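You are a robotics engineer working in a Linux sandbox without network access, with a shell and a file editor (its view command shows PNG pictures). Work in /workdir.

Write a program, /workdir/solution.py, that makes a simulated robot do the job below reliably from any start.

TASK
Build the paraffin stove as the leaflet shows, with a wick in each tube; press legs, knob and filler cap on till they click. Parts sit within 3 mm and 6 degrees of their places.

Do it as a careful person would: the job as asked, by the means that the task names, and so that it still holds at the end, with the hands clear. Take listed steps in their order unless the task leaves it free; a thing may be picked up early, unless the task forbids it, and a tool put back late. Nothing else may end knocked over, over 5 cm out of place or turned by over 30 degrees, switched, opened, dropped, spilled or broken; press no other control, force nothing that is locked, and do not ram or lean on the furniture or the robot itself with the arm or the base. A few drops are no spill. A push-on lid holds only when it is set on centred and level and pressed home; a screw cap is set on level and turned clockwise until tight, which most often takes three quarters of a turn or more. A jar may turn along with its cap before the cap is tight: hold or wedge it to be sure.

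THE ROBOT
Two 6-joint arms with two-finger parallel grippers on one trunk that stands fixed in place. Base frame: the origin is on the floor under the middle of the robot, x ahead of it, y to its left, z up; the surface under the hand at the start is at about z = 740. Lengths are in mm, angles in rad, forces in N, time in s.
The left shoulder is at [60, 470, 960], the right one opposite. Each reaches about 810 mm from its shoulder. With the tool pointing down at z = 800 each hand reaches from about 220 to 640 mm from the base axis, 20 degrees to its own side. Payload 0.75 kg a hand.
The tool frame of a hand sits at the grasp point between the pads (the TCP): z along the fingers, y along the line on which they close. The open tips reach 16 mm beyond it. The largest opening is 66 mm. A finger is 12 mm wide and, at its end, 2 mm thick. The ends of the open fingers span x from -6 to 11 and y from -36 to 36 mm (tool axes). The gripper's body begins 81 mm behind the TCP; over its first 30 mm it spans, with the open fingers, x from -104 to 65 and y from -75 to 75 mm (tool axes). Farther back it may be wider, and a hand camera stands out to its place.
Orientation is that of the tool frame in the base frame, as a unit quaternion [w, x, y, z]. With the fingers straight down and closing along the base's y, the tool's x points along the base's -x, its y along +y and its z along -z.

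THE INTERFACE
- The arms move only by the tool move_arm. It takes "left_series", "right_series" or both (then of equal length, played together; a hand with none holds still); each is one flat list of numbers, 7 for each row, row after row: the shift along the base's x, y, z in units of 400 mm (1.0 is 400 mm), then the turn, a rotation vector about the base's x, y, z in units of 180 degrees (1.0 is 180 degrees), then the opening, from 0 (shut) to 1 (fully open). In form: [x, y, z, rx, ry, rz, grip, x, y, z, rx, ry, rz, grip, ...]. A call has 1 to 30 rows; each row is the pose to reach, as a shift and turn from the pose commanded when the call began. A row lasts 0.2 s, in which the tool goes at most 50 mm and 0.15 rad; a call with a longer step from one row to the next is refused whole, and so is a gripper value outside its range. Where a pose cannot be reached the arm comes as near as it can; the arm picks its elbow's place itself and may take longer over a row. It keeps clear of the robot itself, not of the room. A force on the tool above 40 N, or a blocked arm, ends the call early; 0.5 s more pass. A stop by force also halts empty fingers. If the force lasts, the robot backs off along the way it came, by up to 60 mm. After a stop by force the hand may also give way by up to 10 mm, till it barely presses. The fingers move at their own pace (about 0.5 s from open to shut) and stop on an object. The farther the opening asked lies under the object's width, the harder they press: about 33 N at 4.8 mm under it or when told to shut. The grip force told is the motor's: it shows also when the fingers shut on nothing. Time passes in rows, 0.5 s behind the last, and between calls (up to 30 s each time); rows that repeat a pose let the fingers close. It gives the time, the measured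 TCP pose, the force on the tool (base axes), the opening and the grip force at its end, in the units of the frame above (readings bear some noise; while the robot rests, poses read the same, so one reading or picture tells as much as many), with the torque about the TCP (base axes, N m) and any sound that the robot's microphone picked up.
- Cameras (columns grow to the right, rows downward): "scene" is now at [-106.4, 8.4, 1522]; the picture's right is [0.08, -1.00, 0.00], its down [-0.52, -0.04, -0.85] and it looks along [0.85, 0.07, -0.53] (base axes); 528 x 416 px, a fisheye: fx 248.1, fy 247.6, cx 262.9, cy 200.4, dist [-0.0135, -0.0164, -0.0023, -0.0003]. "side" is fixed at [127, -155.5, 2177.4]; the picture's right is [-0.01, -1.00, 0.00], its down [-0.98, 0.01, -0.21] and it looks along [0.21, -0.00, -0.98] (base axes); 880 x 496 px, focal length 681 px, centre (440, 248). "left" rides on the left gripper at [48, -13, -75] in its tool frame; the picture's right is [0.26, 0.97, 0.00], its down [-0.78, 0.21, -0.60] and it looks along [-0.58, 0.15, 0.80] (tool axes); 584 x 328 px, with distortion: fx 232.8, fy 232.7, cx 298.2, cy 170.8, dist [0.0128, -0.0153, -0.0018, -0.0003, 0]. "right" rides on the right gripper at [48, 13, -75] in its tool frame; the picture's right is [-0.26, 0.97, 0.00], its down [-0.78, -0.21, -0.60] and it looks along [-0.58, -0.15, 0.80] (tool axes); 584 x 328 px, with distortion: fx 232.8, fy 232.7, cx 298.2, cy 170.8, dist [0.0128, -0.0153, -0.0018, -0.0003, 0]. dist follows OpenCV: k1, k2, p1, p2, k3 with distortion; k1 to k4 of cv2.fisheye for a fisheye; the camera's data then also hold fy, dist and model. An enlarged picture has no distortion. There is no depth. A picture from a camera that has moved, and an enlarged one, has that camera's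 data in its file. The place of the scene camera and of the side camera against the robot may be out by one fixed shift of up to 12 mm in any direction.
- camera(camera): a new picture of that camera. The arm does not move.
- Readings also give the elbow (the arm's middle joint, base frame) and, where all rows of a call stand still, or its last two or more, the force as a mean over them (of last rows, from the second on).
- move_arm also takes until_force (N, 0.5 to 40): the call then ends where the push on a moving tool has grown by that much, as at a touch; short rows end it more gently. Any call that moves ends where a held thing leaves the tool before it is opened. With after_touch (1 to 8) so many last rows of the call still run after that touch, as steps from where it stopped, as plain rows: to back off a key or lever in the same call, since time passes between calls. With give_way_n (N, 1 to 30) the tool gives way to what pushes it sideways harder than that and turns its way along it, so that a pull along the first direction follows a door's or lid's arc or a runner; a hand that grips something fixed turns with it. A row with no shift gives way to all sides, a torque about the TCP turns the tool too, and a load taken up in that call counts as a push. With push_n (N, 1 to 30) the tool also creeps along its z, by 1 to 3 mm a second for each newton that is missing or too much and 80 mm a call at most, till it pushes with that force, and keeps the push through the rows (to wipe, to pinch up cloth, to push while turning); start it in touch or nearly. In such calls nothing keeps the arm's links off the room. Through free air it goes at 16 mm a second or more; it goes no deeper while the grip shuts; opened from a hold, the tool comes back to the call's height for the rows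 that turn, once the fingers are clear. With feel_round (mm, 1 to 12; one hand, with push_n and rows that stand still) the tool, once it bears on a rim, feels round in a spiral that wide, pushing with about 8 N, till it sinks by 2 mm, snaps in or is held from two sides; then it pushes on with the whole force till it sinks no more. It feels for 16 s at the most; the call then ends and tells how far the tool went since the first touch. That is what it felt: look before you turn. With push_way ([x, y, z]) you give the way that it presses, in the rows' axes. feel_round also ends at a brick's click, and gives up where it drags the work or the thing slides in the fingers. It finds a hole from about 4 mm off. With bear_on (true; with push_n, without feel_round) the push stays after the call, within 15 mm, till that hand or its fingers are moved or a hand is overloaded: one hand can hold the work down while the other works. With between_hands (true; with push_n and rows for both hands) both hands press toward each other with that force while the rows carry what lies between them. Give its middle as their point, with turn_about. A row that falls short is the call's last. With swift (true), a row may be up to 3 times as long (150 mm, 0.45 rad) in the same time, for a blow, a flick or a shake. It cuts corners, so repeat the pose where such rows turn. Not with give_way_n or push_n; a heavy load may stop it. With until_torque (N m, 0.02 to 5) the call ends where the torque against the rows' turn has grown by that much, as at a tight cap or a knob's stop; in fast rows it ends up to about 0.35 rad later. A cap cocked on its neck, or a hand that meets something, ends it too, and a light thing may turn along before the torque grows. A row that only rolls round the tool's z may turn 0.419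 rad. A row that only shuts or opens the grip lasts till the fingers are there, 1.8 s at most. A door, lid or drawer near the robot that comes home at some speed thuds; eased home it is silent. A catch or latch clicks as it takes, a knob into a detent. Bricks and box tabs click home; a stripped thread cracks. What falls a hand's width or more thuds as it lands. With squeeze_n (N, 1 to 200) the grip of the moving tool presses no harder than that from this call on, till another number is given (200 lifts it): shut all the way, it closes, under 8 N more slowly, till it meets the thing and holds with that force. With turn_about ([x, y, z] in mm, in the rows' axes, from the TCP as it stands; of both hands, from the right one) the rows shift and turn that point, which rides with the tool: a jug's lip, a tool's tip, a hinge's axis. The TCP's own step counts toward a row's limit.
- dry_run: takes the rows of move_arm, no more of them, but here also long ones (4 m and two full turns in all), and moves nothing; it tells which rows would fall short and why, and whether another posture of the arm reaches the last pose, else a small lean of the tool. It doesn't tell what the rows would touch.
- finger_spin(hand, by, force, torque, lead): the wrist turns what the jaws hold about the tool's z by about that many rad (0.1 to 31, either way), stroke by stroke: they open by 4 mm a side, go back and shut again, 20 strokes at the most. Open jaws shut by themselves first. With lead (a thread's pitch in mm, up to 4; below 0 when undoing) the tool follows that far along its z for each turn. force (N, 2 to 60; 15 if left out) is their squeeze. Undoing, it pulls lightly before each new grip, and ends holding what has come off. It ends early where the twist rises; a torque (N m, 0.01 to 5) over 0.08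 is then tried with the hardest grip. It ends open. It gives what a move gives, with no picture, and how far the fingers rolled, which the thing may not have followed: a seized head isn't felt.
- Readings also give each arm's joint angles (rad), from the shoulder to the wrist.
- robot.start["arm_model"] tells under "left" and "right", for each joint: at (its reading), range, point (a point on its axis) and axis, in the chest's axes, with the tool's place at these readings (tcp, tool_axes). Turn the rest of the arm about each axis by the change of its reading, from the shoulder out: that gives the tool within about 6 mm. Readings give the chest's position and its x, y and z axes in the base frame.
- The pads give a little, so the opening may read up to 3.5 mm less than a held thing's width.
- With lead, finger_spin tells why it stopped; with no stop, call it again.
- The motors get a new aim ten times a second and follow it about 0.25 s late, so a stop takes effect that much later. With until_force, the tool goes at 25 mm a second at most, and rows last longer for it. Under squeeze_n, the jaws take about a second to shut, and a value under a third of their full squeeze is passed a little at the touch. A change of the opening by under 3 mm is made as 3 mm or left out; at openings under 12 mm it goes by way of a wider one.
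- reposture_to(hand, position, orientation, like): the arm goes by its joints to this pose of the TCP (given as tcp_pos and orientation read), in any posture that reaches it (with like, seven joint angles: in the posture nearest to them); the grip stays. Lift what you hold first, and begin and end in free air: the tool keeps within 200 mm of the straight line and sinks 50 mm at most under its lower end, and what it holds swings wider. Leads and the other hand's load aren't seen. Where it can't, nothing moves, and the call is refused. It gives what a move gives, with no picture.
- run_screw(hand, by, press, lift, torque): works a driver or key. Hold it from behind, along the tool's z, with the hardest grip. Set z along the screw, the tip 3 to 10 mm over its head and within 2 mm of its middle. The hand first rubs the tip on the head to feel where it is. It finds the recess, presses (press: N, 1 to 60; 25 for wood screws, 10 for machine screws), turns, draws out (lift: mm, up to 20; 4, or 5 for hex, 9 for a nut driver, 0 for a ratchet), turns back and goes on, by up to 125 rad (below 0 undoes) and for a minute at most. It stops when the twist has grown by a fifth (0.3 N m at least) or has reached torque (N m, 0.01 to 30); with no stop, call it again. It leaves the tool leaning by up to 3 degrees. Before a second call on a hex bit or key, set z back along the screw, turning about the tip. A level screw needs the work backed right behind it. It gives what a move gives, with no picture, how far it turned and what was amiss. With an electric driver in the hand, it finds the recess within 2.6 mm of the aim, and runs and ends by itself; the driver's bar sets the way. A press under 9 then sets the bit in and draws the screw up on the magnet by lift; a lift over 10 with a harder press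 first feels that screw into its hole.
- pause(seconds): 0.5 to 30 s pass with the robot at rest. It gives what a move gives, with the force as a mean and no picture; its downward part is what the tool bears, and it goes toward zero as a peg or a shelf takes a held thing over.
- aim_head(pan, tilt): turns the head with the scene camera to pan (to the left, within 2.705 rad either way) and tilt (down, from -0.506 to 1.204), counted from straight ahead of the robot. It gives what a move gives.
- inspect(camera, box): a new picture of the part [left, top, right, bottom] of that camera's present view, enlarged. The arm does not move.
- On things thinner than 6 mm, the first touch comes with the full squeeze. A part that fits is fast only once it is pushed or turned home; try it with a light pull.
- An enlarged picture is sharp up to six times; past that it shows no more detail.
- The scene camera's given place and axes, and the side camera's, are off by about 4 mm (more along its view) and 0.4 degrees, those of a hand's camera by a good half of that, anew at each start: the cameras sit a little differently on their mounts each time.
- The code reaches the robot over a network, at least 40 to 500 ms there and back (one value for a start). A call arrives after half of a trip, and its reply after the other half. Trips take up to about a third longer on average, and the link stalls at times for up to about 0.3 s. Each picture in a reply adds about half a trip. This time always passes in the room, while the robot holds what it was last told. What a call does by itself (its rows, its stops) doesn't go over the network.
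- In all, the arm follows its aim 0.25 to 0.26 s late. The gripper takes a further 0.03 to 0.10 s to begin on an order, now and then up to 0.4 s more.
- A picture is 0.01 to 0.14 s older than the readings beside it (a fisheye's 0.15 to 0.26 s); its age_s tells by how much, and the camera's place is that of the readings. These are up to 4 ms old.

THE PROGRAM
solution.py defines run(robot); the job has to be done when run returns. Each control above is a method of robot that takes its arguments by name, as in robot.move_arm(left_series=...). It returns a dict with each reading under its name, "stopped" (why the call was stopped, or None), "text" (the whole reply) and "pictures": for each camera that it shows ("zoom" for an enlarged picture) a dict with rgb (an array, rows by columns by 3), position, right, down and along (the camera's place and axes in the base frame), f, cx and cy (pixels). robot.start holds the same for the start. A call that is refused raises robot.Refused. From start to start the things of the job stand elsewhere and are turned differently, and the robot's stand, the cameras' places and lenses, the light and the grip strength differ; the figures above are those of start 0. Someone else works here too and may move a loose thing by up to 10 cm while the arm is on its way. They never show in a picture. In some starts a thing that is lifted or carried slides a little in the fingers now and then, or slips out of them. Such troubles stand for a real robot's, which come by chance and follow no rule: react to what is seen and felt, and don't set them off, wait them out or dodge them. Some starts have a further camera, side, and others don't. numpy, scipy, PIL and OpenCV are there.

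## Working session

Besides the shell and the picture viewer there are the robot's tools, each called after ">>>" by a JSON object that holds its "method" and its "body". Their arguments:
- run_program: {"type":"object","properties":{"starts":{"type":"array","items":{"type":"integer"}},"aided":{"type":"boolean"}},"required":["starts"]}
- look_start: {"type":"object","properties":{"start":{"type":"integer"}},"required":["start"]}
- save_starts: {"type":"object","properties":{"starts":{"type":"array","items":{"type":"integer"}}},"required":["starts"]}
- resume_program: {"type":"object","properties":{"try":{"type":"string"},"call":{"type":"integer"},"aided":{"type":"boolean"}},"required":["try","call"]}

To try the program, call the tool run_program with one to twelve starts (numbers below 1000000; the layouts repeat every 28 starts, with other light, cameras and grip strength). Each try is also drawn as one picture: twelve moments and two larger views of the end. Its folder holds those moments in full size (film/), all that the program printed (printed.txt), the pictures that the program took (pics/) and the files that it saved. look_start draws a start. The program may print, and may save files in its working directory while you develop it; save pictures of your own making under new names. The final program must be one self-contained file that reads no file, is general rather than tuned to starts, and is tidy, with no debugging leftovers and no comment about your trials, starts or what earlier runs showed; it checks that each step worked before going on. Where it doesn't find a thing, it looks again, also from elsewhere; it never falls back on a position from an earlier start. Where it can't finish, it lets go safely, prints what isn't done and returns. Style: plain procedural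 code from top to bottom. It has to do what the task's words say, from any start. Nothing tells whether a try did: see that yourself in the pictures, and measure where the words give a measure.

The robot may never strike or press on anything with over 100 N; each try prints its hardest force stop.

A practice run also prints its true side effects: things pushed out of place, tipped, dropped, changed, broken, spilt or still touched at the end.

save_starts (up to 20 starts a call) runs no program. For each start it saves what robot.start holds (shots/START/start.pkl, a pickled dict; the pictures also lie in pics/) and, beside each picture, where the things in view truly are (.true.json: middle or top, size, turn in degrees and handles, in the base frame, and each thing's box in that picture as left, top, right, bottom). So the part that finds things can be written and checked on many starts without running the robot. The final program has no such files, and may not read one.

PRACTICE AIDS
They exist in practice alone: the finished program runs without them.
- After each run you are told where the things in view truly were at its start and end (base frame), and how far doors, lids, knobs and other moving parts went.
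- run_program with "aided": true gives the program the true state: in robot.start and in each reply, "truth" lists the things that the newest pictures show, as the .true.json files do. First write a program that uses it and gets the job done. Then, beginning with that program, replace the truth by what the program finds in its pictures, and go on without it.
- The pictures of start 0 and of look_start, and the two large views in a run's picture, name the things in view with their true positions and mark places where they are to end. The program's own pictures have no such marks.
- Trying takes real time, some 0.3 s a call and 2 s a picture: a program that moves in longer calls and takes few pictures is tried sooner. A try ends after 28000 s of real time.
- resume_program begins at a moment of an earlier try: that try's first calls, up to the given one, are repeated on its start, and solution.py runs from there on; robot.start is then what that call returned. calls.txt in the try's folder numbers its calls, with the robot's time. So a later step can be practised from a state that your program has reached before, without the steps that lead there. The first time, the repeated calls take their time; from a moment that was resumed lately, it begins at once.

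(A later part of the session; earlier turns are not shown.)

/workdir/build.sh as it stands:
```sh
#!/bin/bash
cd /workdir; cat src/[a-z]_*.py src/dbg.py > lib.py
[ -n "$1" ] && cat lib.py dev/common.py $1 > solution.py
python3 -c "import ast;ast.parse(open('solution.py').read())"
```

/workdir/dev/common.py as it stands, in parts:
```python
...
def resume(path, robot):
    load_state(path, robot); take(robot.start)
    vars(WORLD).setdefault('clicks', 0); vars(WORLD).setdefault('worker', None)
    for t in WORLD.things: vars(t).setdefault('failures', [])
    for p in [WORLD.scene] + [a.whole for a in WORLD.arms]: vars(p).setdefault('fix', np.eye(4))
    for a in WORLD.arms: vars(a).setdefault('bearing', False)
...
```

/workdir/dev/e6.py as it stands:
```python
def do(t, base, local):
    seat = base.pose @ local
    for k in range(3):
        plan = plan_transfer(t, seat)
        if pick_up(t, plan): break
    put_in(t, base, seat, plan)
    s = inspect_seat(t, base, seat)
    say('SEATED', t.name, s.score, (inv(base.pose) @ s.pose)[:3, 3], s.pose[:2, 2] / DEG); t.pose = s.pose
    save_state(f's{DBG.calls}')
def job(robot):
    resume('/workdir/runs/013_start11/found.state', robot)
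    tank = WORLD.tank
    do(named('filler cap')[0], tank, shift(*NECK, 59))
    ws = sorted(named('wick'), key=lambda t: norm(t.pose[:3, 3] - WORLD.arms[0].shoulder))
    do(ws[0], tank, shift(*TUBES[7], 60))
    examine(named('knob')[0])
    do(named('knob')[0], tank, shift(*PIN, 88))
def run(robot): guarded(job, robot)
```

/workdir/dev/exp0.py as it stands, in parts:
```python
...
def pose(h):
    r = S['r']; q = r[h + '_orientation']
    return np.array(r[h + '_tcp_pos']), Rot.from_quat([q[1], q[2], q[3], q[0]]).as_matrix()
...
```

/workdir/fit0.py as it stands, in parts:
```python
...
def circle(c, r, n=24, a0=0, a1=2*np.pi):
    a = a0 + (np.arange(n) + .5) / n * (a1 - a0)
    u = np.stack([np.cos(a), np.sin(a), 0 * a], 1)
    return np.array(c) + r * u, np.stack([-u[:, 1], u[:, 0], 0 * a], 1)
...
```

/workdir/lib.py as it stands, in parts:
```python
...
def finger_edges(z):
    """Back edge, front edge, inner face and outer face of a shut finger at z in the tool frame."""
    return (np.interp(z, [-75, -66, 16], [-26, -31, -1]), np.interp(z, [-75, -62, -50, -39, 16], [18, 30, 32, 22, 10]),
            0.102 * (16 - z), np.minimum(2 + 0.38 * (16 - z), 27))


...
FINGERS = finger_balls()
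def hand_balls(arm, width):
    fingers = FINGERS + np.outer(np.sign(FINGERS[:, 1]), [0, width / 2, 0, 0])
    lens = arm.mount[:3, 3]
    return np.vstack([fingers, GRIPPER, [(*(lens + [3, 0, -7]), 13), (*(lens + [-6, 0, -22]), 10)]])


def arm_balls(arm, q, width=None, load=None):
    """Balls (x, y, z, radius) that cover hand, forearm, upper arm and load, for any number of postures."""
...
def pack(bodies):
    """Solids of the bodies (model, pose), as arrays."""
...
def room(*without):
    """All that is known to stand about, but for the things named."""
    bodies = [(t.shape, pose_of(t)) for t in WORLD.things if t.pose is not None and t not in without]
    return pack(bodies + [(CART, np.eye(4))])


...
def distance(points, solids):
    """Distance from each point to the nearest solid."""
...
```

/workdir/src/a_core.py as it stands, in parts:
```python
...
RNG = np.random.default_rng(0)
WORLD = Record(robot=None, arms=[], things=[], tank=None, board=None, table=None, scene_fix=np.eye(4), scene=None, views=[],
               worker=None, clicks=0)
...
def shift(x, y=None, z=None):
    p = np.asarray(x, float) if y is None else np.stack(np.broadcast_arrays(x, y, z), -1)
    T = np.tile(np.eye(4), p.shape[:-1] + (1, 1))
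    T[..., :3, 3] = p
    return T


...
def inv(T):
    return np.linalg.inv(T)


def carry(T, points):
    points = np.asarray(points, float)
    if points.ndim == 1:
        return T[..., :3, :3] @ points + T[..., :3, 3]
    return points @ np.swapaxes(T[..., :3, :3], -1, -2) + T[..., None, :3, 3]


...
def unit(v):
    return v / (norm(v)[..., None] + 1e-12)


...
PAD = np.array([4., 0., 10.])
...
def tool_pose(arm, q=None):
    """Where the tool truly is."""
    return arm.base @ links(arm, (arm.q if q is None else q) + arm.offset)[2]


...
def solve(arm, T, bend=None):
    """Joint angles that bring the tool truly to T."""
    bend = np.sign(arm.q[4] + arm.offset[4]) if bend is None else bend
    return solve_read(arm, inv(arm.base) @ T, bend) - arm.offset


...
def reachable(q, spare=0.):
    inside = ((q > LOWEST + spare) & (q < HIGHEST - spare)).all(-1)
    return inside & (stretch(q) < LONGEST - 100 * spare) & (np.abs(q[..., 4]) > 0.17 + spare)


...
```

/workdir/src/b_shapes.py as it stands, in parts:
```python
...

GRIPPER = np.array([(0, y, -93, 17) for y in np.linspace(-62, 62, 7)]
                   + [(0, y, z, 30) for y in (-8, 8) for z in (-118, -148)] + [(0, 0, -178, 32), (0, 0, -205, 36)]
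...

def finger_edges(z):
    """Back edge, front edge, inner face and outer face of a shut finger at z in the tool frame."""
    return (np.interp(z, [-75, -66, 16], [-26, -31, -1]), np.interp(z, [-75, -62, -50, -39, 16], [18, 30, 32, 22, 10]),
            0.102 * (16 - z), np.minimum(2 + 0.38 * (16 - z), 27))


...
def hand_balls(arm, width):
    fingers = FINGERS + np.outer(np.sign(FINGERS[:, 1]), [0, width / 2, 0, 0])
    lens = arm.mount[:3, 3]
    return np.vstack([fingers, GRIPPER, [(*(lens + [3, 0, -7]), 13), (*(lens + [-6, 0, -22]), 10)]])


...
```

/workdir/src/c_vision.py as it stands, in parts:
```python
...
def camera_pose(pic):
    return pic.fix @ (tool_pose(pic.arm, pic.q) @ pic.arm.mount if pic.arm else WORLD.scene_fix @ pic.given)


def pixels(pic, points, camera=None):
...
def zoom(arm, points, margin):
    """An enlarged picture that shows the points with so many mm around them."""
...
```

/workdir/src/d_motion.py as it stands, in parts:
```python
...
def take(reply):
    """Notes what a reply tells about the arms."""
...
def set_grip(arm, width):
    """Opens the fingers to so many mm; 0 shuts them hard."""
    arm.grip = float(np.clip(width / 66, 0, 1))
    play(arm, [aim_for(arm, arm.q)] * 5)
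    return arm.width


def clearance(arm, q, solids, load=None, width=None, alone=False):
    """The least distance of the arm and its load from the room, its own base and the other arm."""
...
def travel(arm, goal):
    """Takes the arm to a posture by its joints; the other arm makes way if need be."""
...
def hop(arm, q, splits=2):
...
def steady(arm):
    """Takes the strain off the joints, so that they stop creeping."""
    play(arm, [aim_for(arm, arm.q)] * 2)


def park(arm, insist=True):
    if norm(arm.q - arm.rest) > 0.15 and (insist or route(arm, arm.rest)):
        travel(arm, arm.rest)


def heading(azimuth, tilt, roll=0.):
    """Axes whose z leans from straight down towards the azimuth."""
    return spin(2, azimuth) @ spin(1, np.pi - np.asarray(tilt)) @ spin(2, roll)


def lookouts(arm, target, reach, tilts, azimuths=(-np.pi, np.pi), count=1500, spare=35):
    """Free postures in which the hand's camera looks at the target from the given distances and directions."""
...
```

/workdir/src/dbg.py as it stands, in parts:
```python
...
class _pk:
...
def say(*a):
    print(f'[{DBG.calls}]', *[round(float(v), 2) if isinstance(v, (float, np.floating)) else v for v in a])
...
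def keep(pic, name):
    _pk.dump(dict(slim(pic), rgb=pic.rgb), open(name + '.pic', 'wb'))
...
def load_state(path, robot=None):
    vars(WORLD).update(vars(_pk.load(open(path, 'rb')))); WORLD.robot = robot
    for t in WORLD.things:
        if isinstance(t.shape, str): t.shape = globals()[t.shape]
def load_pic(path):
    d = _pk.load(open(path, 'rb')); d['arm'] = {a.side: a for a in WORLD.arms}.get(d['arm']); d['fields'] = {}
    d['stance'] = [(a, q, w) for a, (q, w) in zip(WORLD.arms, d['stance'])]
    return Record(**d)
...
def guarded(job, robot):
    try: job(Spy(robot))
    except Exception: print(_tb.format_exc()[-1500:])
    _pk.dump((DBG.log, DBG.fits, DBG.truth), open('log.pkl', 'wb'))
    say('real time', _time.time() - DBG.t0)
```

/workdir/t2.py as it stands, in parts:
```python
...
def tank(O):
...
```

View /workdir/runs/015_start11/film.png

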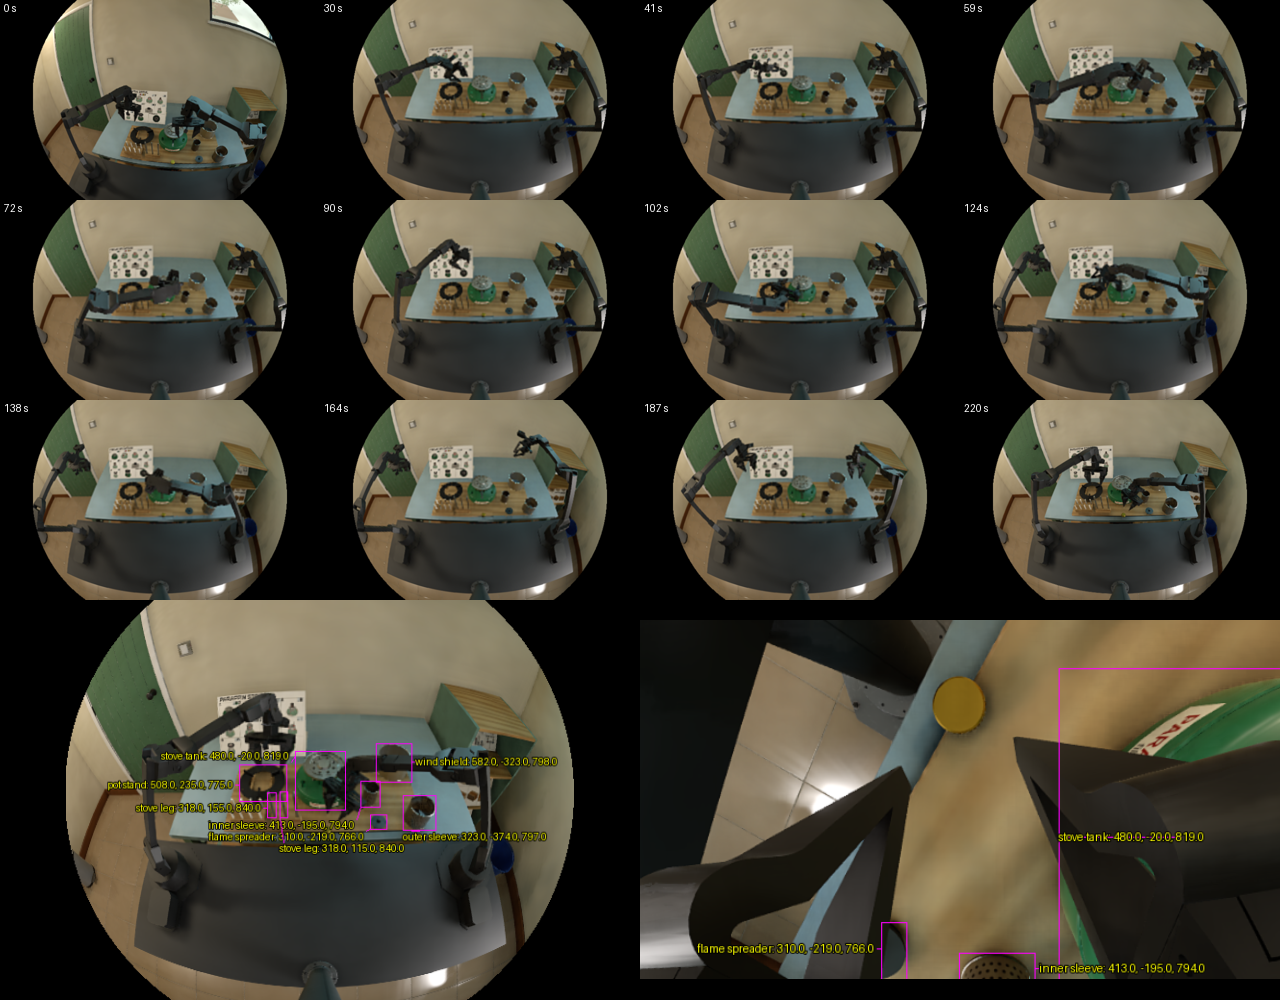

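```bash
cd /workdir; cat > t12.py <<'E'
import sys; from lib import *; import lib
log,fits,truth=lib._pk.load(open('runs/015_start11/log.pkl','rb'))
load_state('runs/013_start11/found.state')
arm=WORLD.arms[1]
print('board',WORLD.board.pose[:3,3], WORLD.board.pose[:3,2], 'tank',WORLD.tank.pose[:3,3])
for f in fits: print(f['pose'][:3,3], f['pose'][:3,2])
cap=fits[-1]['pose']
for i,(n,kw,r) in enumerate(log):
    if 'right_tcp_pos' not in r: continue
    take(r); T=tool_pose(arm)
    tips=carry(T,[[x,y,16] for x in (-1,10) for y in (-22,22)])
    print(i+1, carry(inv(cap),carry(T,PAD)), 'tips z',tips[:,2], tips[:,0], r['right_wrist_force'], T[:3,2])
E
python3 t12.py
```

```text
board [475.31 -19.65 751.03] [0. 0. 1.] tank [476.22 -16.72 751.03]
[273.43 -26.49 750.31] [-0.02 -0.01  1.  ]
[272.75 -26.99 750.25] [0.02 0.02 1.  ]
1 [ 174.98 -165.75  214.04] tips z [954.44 957.78 958.08 961.43] [433.46 474.4  429.47 470.41] [3.0, 2.2, 1.0] [-0.05  0.34 -0.94]
2 [ 168.45 -169.41  285.21] tips z [1022.64 1032.53 1026.34 1036.23] [429.89 469.89 425.38 465.38] [9.7, 5.1, 2.3] [ 0.07  0.4  -0.91]
3 [ 22.24 -14.66 103.88] tips z [844.73 848.25 848.71 852.23] [283.86 314.86 276.39 307.39] [2.2, 3.7, 4.0] [-0.2   0.31 -0.93]
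4 [ 17.32 -19.65  74.08] tips z [816.44 817.33 820.38 821.27] [278.1  309.01 270.74 301.64] [-6.6, -6.8, 1.7] [-0.24  0.27 -0.93]
5 [ 17.59 -19.53  73.52] tips z [815.85 816.8  819.77 820.72] [278.39 309.27 271.01 301.89] [4.1, 4.5, 0.2] [-0.24  0.26 -0.93]
7 [ 5.04 -5.35 33.89] tips z [776.23 777.31 779.95 781.04] [265.02 296.04 257.61 288.63] [-0.5, 1.1, -0.6] [-0.22  0.26 -0.94]
8 [ 5.76 -7.34 33.28] tips z [775.7  776.66 779.41 780.37] [265.77 296.71 258.35 289.29] [6.4, 9.1, -1.8] [-0.23  0.25 -0.94]
9 [ 6.03 -6.63 36.27] tips z [778.57 779.73 782.32 783.47] [265.96 297.15 258.6  289.79] [4.6, 5.9, -1.1] [-0.22  0.26 -0.94]
10 [ 5.45 -7.07 35.49] tips z [777.89 778.92 781.59 782.61] [265.55 296.43 258.11 288.99] [0.5, -1.5, -1.4] [-0.22  0.25 -0.94]
12 [ 0.42  1.65 16.22] tips z [759.48 758.65 763.27 762.45] [259.82 290.73 252.52 283.43] [-1.9, -2.4, 2.5] [-0.26  0.23 -0.94]
13 [ 0.78  2.46 16.17] tips z [759.3  758.67 763.13 762.5 ] [260.16 291.11 252.87 283.82] [-4.5, -2.7, 3.8] [-0.26  0.24 -0.94]
14 [ 0.91  1.96 15.84] tips z [758.95 758.39 762.76 762.2 ] [260.41 291.16 253.07 283.82] [-1.9, -1.1, 3.8] [-0.26  0.23 -0.94]
15 [ 0.64  1.88 15.82] tips z [758.93 758.37 762.74 762.18] [260.18 290.86 252.82 283.5 ] [-0.3, 0.8, 4.1] [-0.26  0.23 -0.94]
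16 [ 0.5   2.42 15.76] tips z [758.84 758.32 762.68 762.15] [259.99 290.74 252.65 283.4 ] [1.1, 4.3, 6.9] [-0.26  0.24 -0.94]
17 [ 0.59  2.26 15.26] tips z [758.3  757.86 762.12 761.69] [260.19 290.76 252.8  283.37] [-1.4, 0.0, 6.2] [-0.26  0.23 -0.94]
18 [ 0.6   2.25 14.94] tips z [757.96 757.56 761.8  761.39] [260.24 290.73 252.83 283.32] [0.9, 0.9, 1.7] [-0.26  0.24 -0.94]
19 [ 18.4  -21.79  72.02] tips z [814.49 815.21 818.4  819.12] [279.14 310.03 271.77 302.66] [0.4, -0.8, 0.4] [-0.24  0.26 -0.93]
```

View /workdir/pics/a.png

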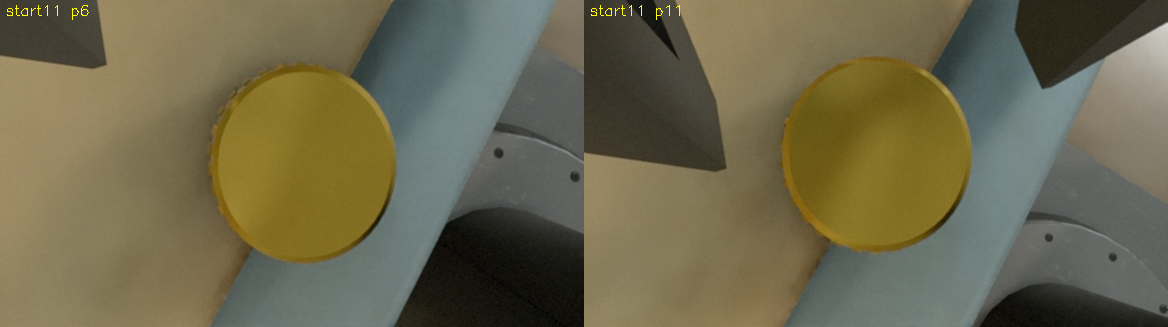

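```bash
cd /workdir; cat >> t12.py <<'E'
cap_t=[t for t in WORLD.things if t.name=='filler cap'][0]
for i in (6,9,11,12,13,14,15,16,17):
    r=log[i][2]; take(r)
    c,rad=arm_balls(arm,arm.q)
    out=[]
    for t in WORLD.things:
        if t.pose is None: continue
        d=distance(c,pack([(t.shape,t.pose)]))-rad
        k=d.argmin(); out.append((d[k],t.name,k,carry(inv(tool_pose(arm)),c[k]), carry(inv(WORLD.tank.pose),c[k])))
    out.sort(key=lambda o:o[0])
    print(i+1,r['right_wrist_force'],r['right_ft_torque'],r['right_joint angles'])
    for o in out[:3]: print('   ',o)
print(carry(inv(tool_pose(arm)),carry(WORLD.tank.pose,[[-108,0,102],[-118,6,88],[-118,-6,88]])))
E
python3 t12.py | tail -38
```

```text
    (np.float64(15.250196762084961), 'tank', np.int64(42), array([-19.66,  39.12, -54.  ]), array([-139.94,  -18.86,   86.24]))
    (np.float64(16.632072387695313), 'filler cap', np.int64(0), array([-0.57, 23.29, 15.  ]), array([-179.34,    0.16,   27.4 ]))
    (np.float64(25.85340303039551), 'board', np.int64(1), array([ -0.57, -23.29,  15.  ]), array([-212.25,  -32.79,   26.25]))
10 [0.5, -1.5, -1.4] [-0.08, 0.08, 0.05] [0.96, 0.646, 0.0, 1.581, 0.414, 0.85, 1.473]
    (np.float64(15.565819091796875), 'tank', np.int64(42), array([-19.66,  39.12, -54.  ]), array([-139.53,  -20.16,   87.94]))
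    (np.float64(17.847030578613282), 'filler cap', np.int64(0), array([-0.57, 23.29, 15.  ]), array([-178.95,   -1.48,   29.  ]))
    (np.float64(27.361701904296876), 'board', np.int64(1), array([ -0.57, -23.29,  15.  ]), array([-211.71,  -34.57,   27.92]))
12 [-1.9, -2.4, 2.5] [-0.07, 0.0, 0.06] [0.972, 0.717, 0.0, 1.524, 0.426, 0.874, 1.487]
    (np.float64(5.270429611206055), 'tank', np.int64(60), array([ -0.,  62., -93.]), array([-129.91,    9.71,  109.5 ]))
    (np.float64(7.53830712890625), 'board', np.int64(0), array([-0.57, 23.29, 15.  ]), array([-184.59,    6.76,    8.69]))
    (np.float64(7.543571411132812), 'filler cap', np.int64(0), array([-0.57, 23.29, 15.  ]), array([-184.59,    6.76,    8.69]))
13 [-4.5, -2.7, 3.8] [0.37, -0.83, -0.21] [0.972, 0.717, 0.0, 1.525, 0.431, 0.869, 1.484]
    (np.float64(5.145086288452148), 'tank', np.int64(60), array([ -0.,  62., -93.]), array([-129.63,    9.94,  109.6 ]))
    (np.float64(6.891197143554687), 'filler cap', np.int64(1), array([ -0.57, -23.29,  15.  ]), array([-217.05,  -25.46,    9.38]))
    (np.float64(7.56162255859375), 'board', np.int64(0), array([-0.57, 23.29, 15.  ]), array([-184.21,    7.57,    8.71]))
14 [-1.9, -1.1, 3.8] [0.22, -0.87, -0.09] [0.972, 0.717, 0.0, 1.525, 0.429, 0.869, 1.477]
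    (np.float64(5.227991104125977), 'tank', np.int64(60), array([ -0.,  62., -93.]), array([-129.81,    9.9 ,  109.43]))
    (np.float64(7.155662475585937), 'filler cap', np.int64(1), array([ -0.57, -23.29,  15.  ]), array([-216.79,  -26.06,    9.02]))
    (np.float64(7.2799453125), 'board', np.int64(0), array([-0.57, 23.29, 15.  ]), array([-184.17,    7.19,    8.43]))
15 [-0.3, 0.8, 4.1] [0.07, -0.59, 0.04] [0.972, 0.717, 0.0, 1.525, 0.429, 0.869, 1.475]
    (np.float64(5.511606216430664), 'tank', np.int64(60), array([  0.,  62., -93.]), array([-130.12,    9.96,  109.41]))
    (np.float64(7.2629775390625), 'board', np.int64(0), array([-0.57, 23.29, 15.  ]), array([-184.47,    7.15,    8.41]))
    (np.float64(7.389430938720703), 'filler cap', np.int64(1), array([ -0.57, -23.29,  15.  ]), array([-217.02,  -26.16,    9.  ]))
16 [1.1, 4.3, 6.9] [-0.02, -0.59, 0.06] [0.972, 0.717, 0.0, 1.525, 0.433, 0.867, 1.475]
    (np.float64(5.539379119873047), 'tank', np.int64(60), array([ -0.,  62., -93.]), array([-130.11,   10.13,  109.3 ]))
    (np.float64(7.107017456054687), 'filler cap', np.int64(1), array([ -0.57, -23.29,  15.  ]), array([-217.21,  -25.59,    8.91]))
    (np.float64(7.2082900390625), 'board', np.int64(0), array([-0.57, 23.29, 15.  ]), array([-184.59,    7.66,    8.36]))
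17 [-1.4, 0.0, 6.2] [0.28, -1.04, -0.14] [0.972, 0.719, 0.0, 1.525, 0.431, 0.866, 1.47]
    (np.float64(5.7497406005859375), 'tank', np.int64(60), array([  0.,  62., -93.]), array([-130.38,   10.33,  108.99]))
    (np.float64(6.76010888671875), 'board', np.int64(0), array([-0.57, 23.29, 15.  ]), array([-184.57,    7.59,    7.91]))
    (np.float64(7.159311233520508), 'filler cap', np.int64(1), array([ -0.57, -23.29,  15.  ]), array([-217.02,  -25.83,    8.37]))
18 [0.9, 0.9, 1.7] [-0.13, -0.05, 0.07] [0.972, 0.719, 0.0, 1.525, 0.433, 0.866, 1.466]
    (np.float64(5.687875747680664), 'tank', np.int64(60), array([  0.,  62., -93.]), array([-130.39,   10.39,  108.67]))
    (np.float64(6.45578759765625), 'board', np.int64(0), array([-0.57, 23.29, 15.  ]), array([-184.61,    7.63,    7.6 ]))
    (np.float64(7.162197052001953), 'filler cap', np.int64(1), array([ -0.57, -23.29,  15.  ]), array([-216.96,  -25.88,    8.03]))
[[-24.16  70.14 -94.94]
 [-18.4   67.64 -77.84]
 [-26.24  59.   -80.67]]
```

```bash
cd /workdir; cat > dev/e7.py <<'E'
def job(robot):
    resume('/workdir/runs/013_start11/found.state', robot)
    L, R = WORLD.arms
    park(L); park(R)
    Ts = shift(430, -60, 1030) @ heading(RNG.uniform(0, 6.3, 400), RNG.uniform(0.9, 1.5, 400), RNG.uniform(-3, 3, 400))
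    q = solve(R, Ts, 1); q = q[reachable(q, 0.1)]; q = q[clearance(R, q, room()) > 50]
    q = q[np.argmax(tool_pose(R, q)[:, 1, 2] - np.abs(q[:, 5]))]
    set_grip(R, 44); travel(R, q); steady(R)
    n = 0
    for want, roll in (([0, 1, 0], 0), ([0, 0, 1], 0), ([1, 0, 0.2], 0), ([-1, 0, 0.2], 0), ([-1, 1, 0.6], 0), ([1, 1, 0.6], 0)):
        best = None
        for dq in np.arange(-2.8, 2.81, 0.35):
            qq = q.copy(); qq[5] = dq; old = R.q; R.q = qq
            T = tool_pose(R, qq); target = carry(T, [-15, 0, -85])
            qs = lookouts(L, target, (200, 260), (0.3, 1.9), count=1500, spare=30); R.q = old
            if not len(qs): continue
            eyes = (tool_pose(L, qs) @ L.mount)[:, :3, 3]
            m = unit(eyes - target) @ T[:3, :3] @ unit(np.array(want, float))
            if best is None or m.max() > best[0]: best = m.max(), qq, qs[m.argmax()]
        say(want, best[0])
        park(L); hop(R, best[1]); steady(R); travel(L, best[2]); steady(L)
        pic = zoom(L, carry(tool_pose(R), [[-15, 0, -75]]), 85)
        keep(pic, f'g{n}'); n += 1
def run(robot): guarded(job, robot)
E
./build.sh dev/e7.py
```

```text
(no output)
```

>>> {"method": "resume_program", "body": {"try": "runs/013_start11", "call": 123}}

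```text
start 11: the program ran to its end; ended at 306 s after 68 calls; force stops 0; side effects: none; picture: runs/016_start11/film.png
truly, at the start (base frame, mm): stove tank middle [480.0, -20.0, 819.0], turned -90.0 degrees; glass fibre wick middle [318.0, 315.0, 793.0], turned -90.0 degrees; glass fibre wick middle [318.0, 279.0, 793.0], turned -90.0 degrees; glass fibre wick middle [318.0, 243.0, 793.0], turned -90.0 degrees; glass fibre wick middle [318.0, 207.0, 793.0], turned -90.0 degrees; glass fibre wick middle [363.0, 315.0, 793.0], turned -90.0 degrees; glass fibre wick middle [363.0, 279.0, 793.0], turned -90.0 degrees; glass fibre wick middle [363.0, 243.0, 793.0], turned -90.0 degrees; glass fibre wick middle [363.0, 207.0, 793.0], turned -90.0 degrees; inner sleeve middle [413.0, -195.0, 794.0], turned -90.0 degrees; outer sleeve middle [323.0, -374.0, 797.0], turned -140.0 degrees; wind shield middle [582.0, -323.0, 798.0], turned -105.0 degrees; flame spreader middle [310.0, -219.0, 766.0], turned -168.0 degrees; pot stand middle [508.0, 235.0, 775.0], turned -90.0 degrees; stove leg middle [318.0, 155.0, 840.0], turned -90.0 degrees; stove leg middle [318.0, 115.0, 840.0], turned -90.0 degrees
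truly, at the end (base frame, mm): stove tank middle [480.0, -20.0, 819.0], turned -90.0 degrees; glass fibre wick middle [318.0, 315.0, 793.0], turned -90.0 degrees; glass fibre wick middle [318.0, 279.0, 793.0], turned -90.0 degrees; glass fibre wick middle [318.0, 243.0, 793.0], turned -90.0 degrees; glass fibre wick middle [318.0, 207.0, 793.0], turned -90.0 degrees; glass fibre wick middle [363.0, 315.0, 793.0], turned -90.0 degrees; glass fibre wick middle [363.0, 279.0, 793.0], turned -90.0 degrees; glass fibre wick middle [363.0, 243.0, 793.0], turned -90.0 degrees; glass fibre wick middle [363.0, 207.0, 793.0], turned -90.0 degrees; inner sleeve middle [413.0, -195.0, 794.0], turned -90.0 degrees; outer sleeve middle [323.0, -374.0, 797.0], turned -140.0 degrees; wind shield middle [582.0, -323.0, 798.0], turned -105.0 degrees; flame spreader middle [310.0, -219.0, 766.0], turned -168.0 degrees; pot stand middle [508.0, 235.0, 775.0], turned -90.0 degrees; stove leg middle [318.0, 155.0, 840.0], turned -90.0 degrees; stove leg middle [318.0, 115.0, 840.0], turned -90.0 degrees
[7] [0, 1, 0] 1.0
[16] [0, 0, 1] 1.0
[29] [1, 0, 0.2] 1.0
[40] [-1, 0, 0.2] 1.0
[52] [-1, 1, 0.6] 1.0
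[61] [1, 1, 0.6] 1.0
[67] real time 93.84
```

```bash
cd /workdir; cat > t13.py <<'E'
import sys; from lib import *; import lib
load_state('runs/013_start11/found.state'); L,R=WORLD.arms
ims=[]
for n in range(6):
    p=load_pic(f'runs/016_start11/g{n}.pic'); T=tool_pose(R,p.stance[1][1])
    s=1.3
    im=cv2.resize((255*(p.rgb[:,:,::-1]/255.)**0.5).astype(np.uint8),None,fx=s,fy=s,interpolation=cv2.INTER_CUBIC)
    b=hand_balls(R,44); cam=camera_pose(p)
    for x,y,z,r in b[len(FINGERS):]:
        c=carry(T,[x,y,z]); uv=pixels(p,c); rr=r*p.f[0]/carry(inv(cam),c)[2]
        cv2.circle(im,tuple((uv*s).astype(int)),int(rr*s),(0,255,0),1,cv2.LINE_AA)
    for k,col in enumerate([(0,0,255),(0,255,255),(255,0,0)]):
        a=pixels(p,carry(T,[0,0,-95]))*s; e=pixels(p,carry(T,np.array([0,0,-95])+50*np.eye(3)[k]))*s
        cv2.line(im,tuple(a.astype(int)),tuple(e.astype(int)),col,1)
    ims.append(im[:420,:750])
cv2.imwrite('pics/a.png',np.vstack([np.hstack(ims[i:i+2]) for i in (0,2,4)]))
E
python3 t13.py
```

```text
(no output)
```

View /workdir/pics/a.png

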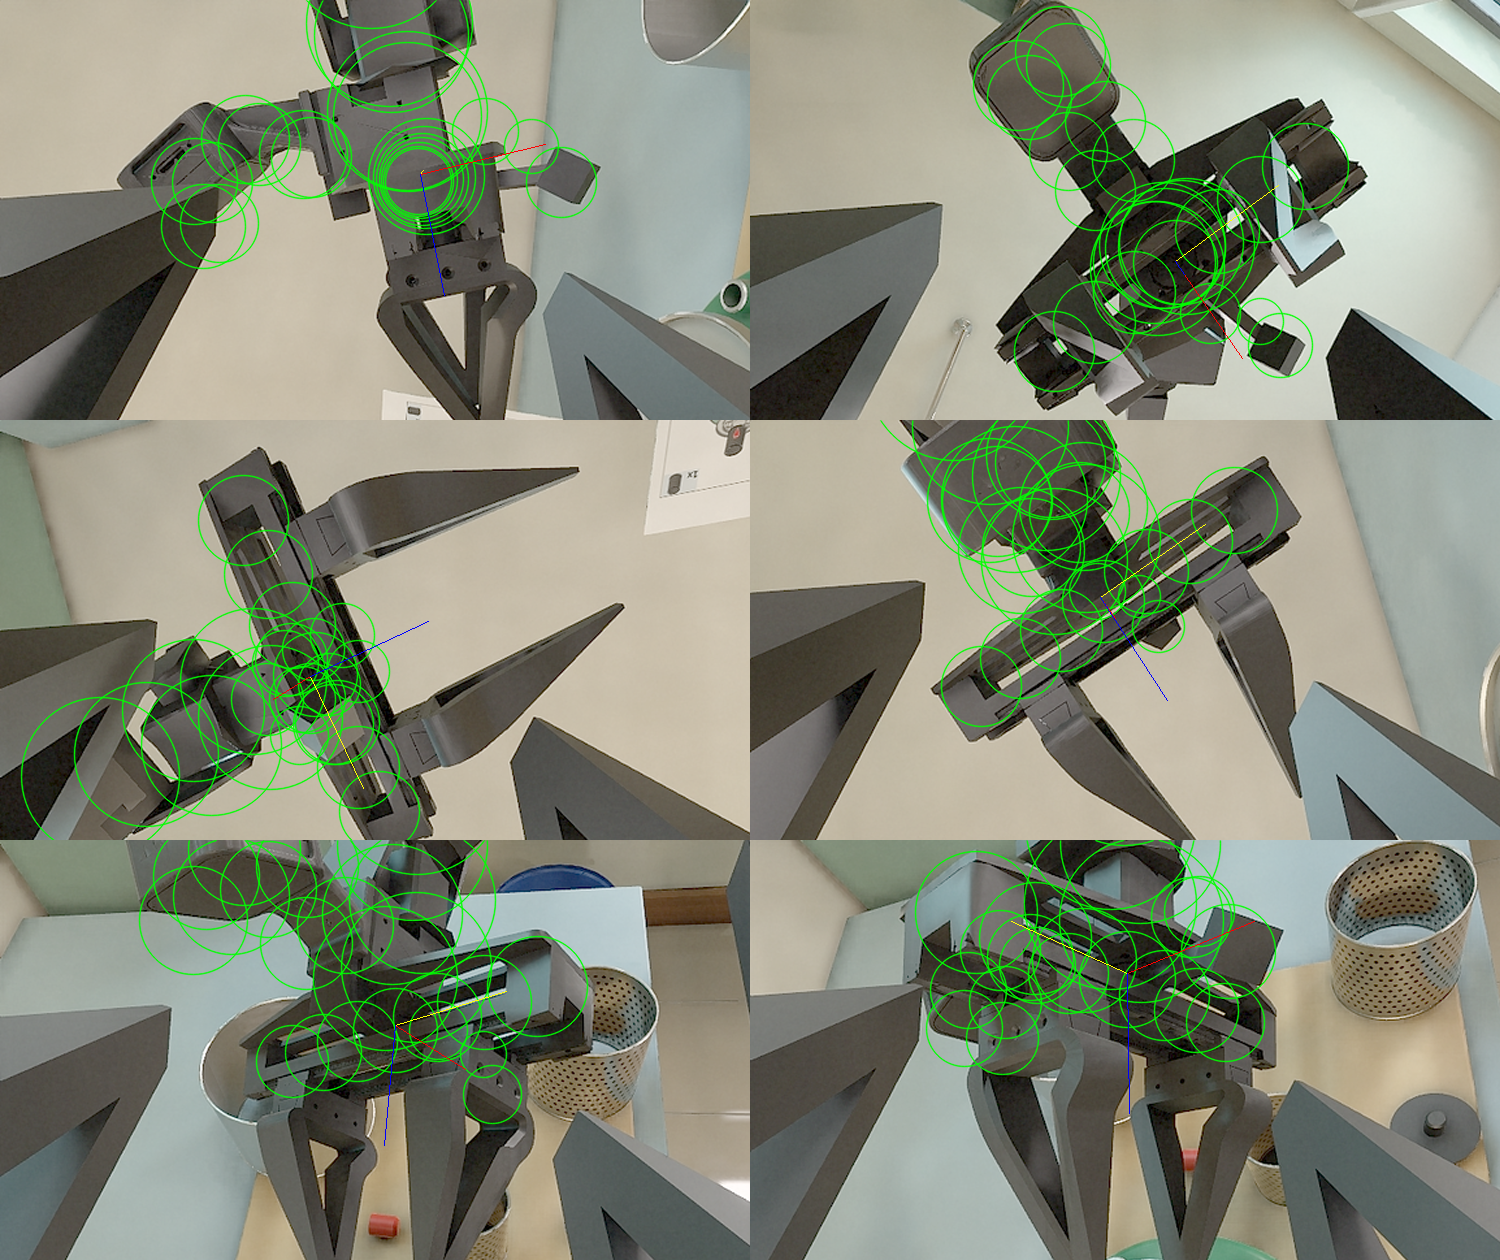

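```bash
cd /workdir; cat > t13.py <<'E'
import sys; from lib import *; import lib, itertools
load_state('runs/013_start11/found.state'); L,R=WORLD.arms
ims=[]
boxes=[(-17,17,-75,75,-102,-74,0),(-34,-17,-64,64,-106,-96,0),(-15,22,-24,24,-160,-102,0),(-70,-30,-13,13,-135,-110,0),(-104,-62,-22,22,-135,-96,0),(-21,21,-30,30,-225,-160,0)]
for n in range(6):
    p=load_pic(f'runs/016_start11/g{n}.pic'); T=tool_pose(R,p.stance[1][1])
    s=1.3
    im=cv2.resize((255*(p.rgb[:,:,::-1]/255.)**0.45).astype(np.uint8),None,fx=s,fy=s,interpolation=cv2.INTER_CUBIC)
    for b,col in zip(boxes,[(0,255,0),(0,0,255),(255,0,0),(0,255,255),(255,0,255),(255,255,0)]):
        C=np.array(list(itertools.product(b[:2],b[2:4],b[4:6])),float); uv=(pixels(p,carry(T,C))*s).astype(int)
        for i in range(8):
            for k in (1,2,4):
                if i<i^k: cv2.line(im,tuple(uv[i]),tuple(uv[i^k]),col,1,cv2.LINE_AA)
    for z in (15,-13,-40,-54,-69):
        bk,fr,i_,o=finger_edges(z)
        for sg in (1,-1):
            uv=(pixels(p,carry(T,[[bk,sg*(22+i_),z],[fr,sg*(22+i_),z],[fr,sg*(22+o),z],[bk,sg*(22+o),z]]))*s).astype(np.int32); cv2.polylines(im,[uv],True,(255,255,255),1,cv2.LINE_AA)
    ims.append(im[:420,:750])
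cv2.imwrite('pics/a.png',np.vstack([np.hstack(ims[i:i+2]) for i in (0,2,4)]))
E
python3 t13.py
```

```text
(no output)
```

View /workdir/pics/a.png

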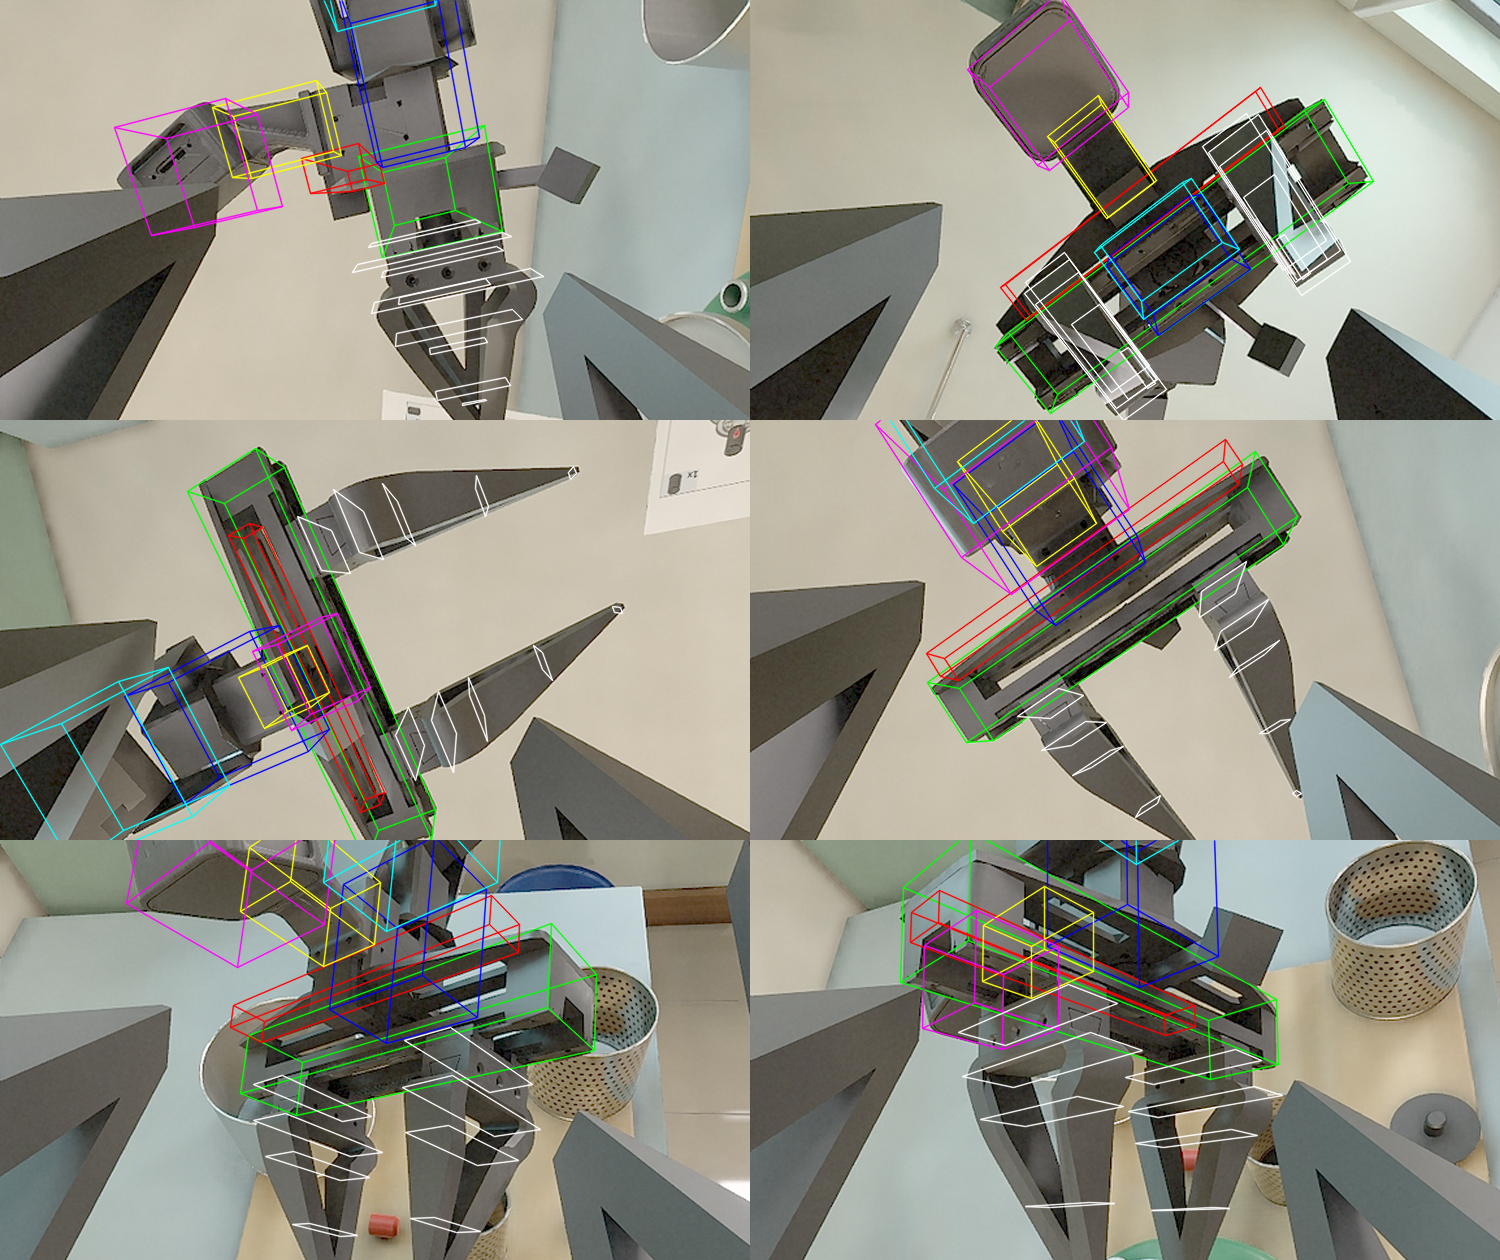

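```bash
cd /workdir; python3 - <<'E'
import re
s=open('src/b_shapes.py').read()
a=s.index('GRIPPER = np.array'); b=s.index('def finger_edges')
s=s[:a]+'''GRIPPER = np.array([(x, y, -87, 14) for x in (-6, 6) for y in np.linspace(-62, 62, 7)]
                   + [(x, y, z, 5.5) for x in (-14, 14) for y in (-72, -58, 58, 72) for z in (-77, -97)]
                   + [(x, side * y, -90, 10) for x, y in ((-19, 60), (-25, 42), (-28, 20)) for side in (1, -1)]
                   + [(x, y, z, 17) for x, z in ((-90, -110), (-72, -118)) for y in (-10, 10)]
                   + [(-45, 0, -121, 18), (-7, 0, -118, 28), (0, 0, -155, 36), (0, 0, -192, 37)], float)


'''+s[b:]
s=s.replace("[(*(lens + [3, 0, -7]), 13), (*(lens + [-6, 0, -22]), 10)]","[(*(lens + [4, 0, -7]), 14), (*(lens + [-17, 0, -11]), 8)]")
open('src/b_shapes.py','w').write(s)
E
./build.sh dev/e6.py; cat t9.py; cat t10.py
```

```text
from lib import *
import sys,time,json,pickle
DBG.quiet=True
load_state('runs/013_start11/found.state')
for a in WORLD.arms: a.q=a.rest
SEATS={'knob':[shift(*PIN,88)],'filler cap':[shift(*NECK,59)],'wick':[shift(*p,60) for p in TUBES],'inner sleeve':[shift(0,0,126)],'outer sleeve':[shift(0,0,126)],'wind shield':[shift(0,0,126)],'flame spreader':[shift(0,0,203)],'leg':[shift(*p,56) for p in SOCKETS],'pot stand':[shift(0,0,222)]}
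for t in WORLD.things: t.failures=[]
k=[t for t in WORLD.things if t.name=='knob'][0]; k.pose=WORLD.tank.pose@shift(16.4,-189.6,9.5)@swing(UP,np.array([-1,.09,0]),np.zeros(3))
P0=[t.pose for t in WORLD.things]
for xy in ((476,-17),(545,55),(483,-171),(545,-100)):
    print('tank',xy)
    for t,p in zip(WORLD.things,P0): t.pose=shift(xy[0]-476,xy[1]+17,0)@p
    for name,seats in SEATS.items():
        ts=sorted([t for t in WORLD.things if t.name==name],key=lambda t:norm(t.pose[:3,3]-WORLD.arms[0].shoulder))
        out=[];t0=time.time()
        for t,s in zip(ts,sorted([WORLD.tank.pose@s for s in seats],key=lambda s:-norm(s[:3,3]-WORLD.arms[0].shoulder))):
            p=plan_transfer(t,s)
            out.append('--' if p is None else f'{p.arm.side[0]} {p.merit:.1f} t{np.arccos(-p.grip[2,2])/DEG:.0f}{"u" if p.grip[2,0]>0 else "d"}')
            t.pose=s
        print('  ',name,len(t.shape.craft.grips),out,round(time.time()-t0,1))
from lib import *
import sys,time,json,pickle,glob
DBG.quiet=True
load_state('runs/013_start11/found.state')
for a in WORLD.arms: a.q=a.rest
for t in WORLD.things: t.failures=[]
def named(n): return [t for t in WORLD.things if t.name == n]
def why(t,seat,opening):
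    c=t.shape.craft
    for arm in WORLD.arms:
        S=place_stroke(seat@c.turns@c.grips[:,None],c); q=np.stack([solve(arm,S,b) for b in (1,-1)],-3)
        ok=reachable(q,.04).all(-1); out=[]
        for g in range(len(c.grips)):
            if ok[g].any():
                cl=clearance(arm,q[g][ok[g]],room(t),width=opening,alone=True); i=(cl-[12,3,1,3,12]).min(1).argmax()
                out.append(f'{np.arccos(-c.grips[g][2,2])/DEG:.0f}{"u" if c.grips[g][2,0]>0 else "d"}:'+','.join(f'{v:.0f}' for v in cl[i]))
        print(t.name,arm.side,out[:16])
T=WORLD.tank.pose
why(named('filler cap')[0],T@shift(*NECK,59),39)
why(named('knob')[0],T@shift(*PIN,88),29)
for n in ('inner sleeve','outer sleeve','wind shield'): named(n)[0].pose=T@shift(0,0,126)
why(named('leg')[0],T@shift(*SOCKETS[0],56),20)
for t,p in zip(named('leg'),SOCKETS): t.pose=T@shift(*p,56)
why(named('pot stand')[0],T@shift(0,0,222),54)
R=[]
for s in range(28):
    d={}
    for f in glob.glob(f'shots/{s}/pics/*.true.json'):
        for t in json.load(open(f))['things']: d[t['name']]=t['centre'][:2]
    print(s,*[d.get(n) for n in ('stove tank','outer sleeve','wind shield')],end=' | ' if s%2==0 else '\n')
```

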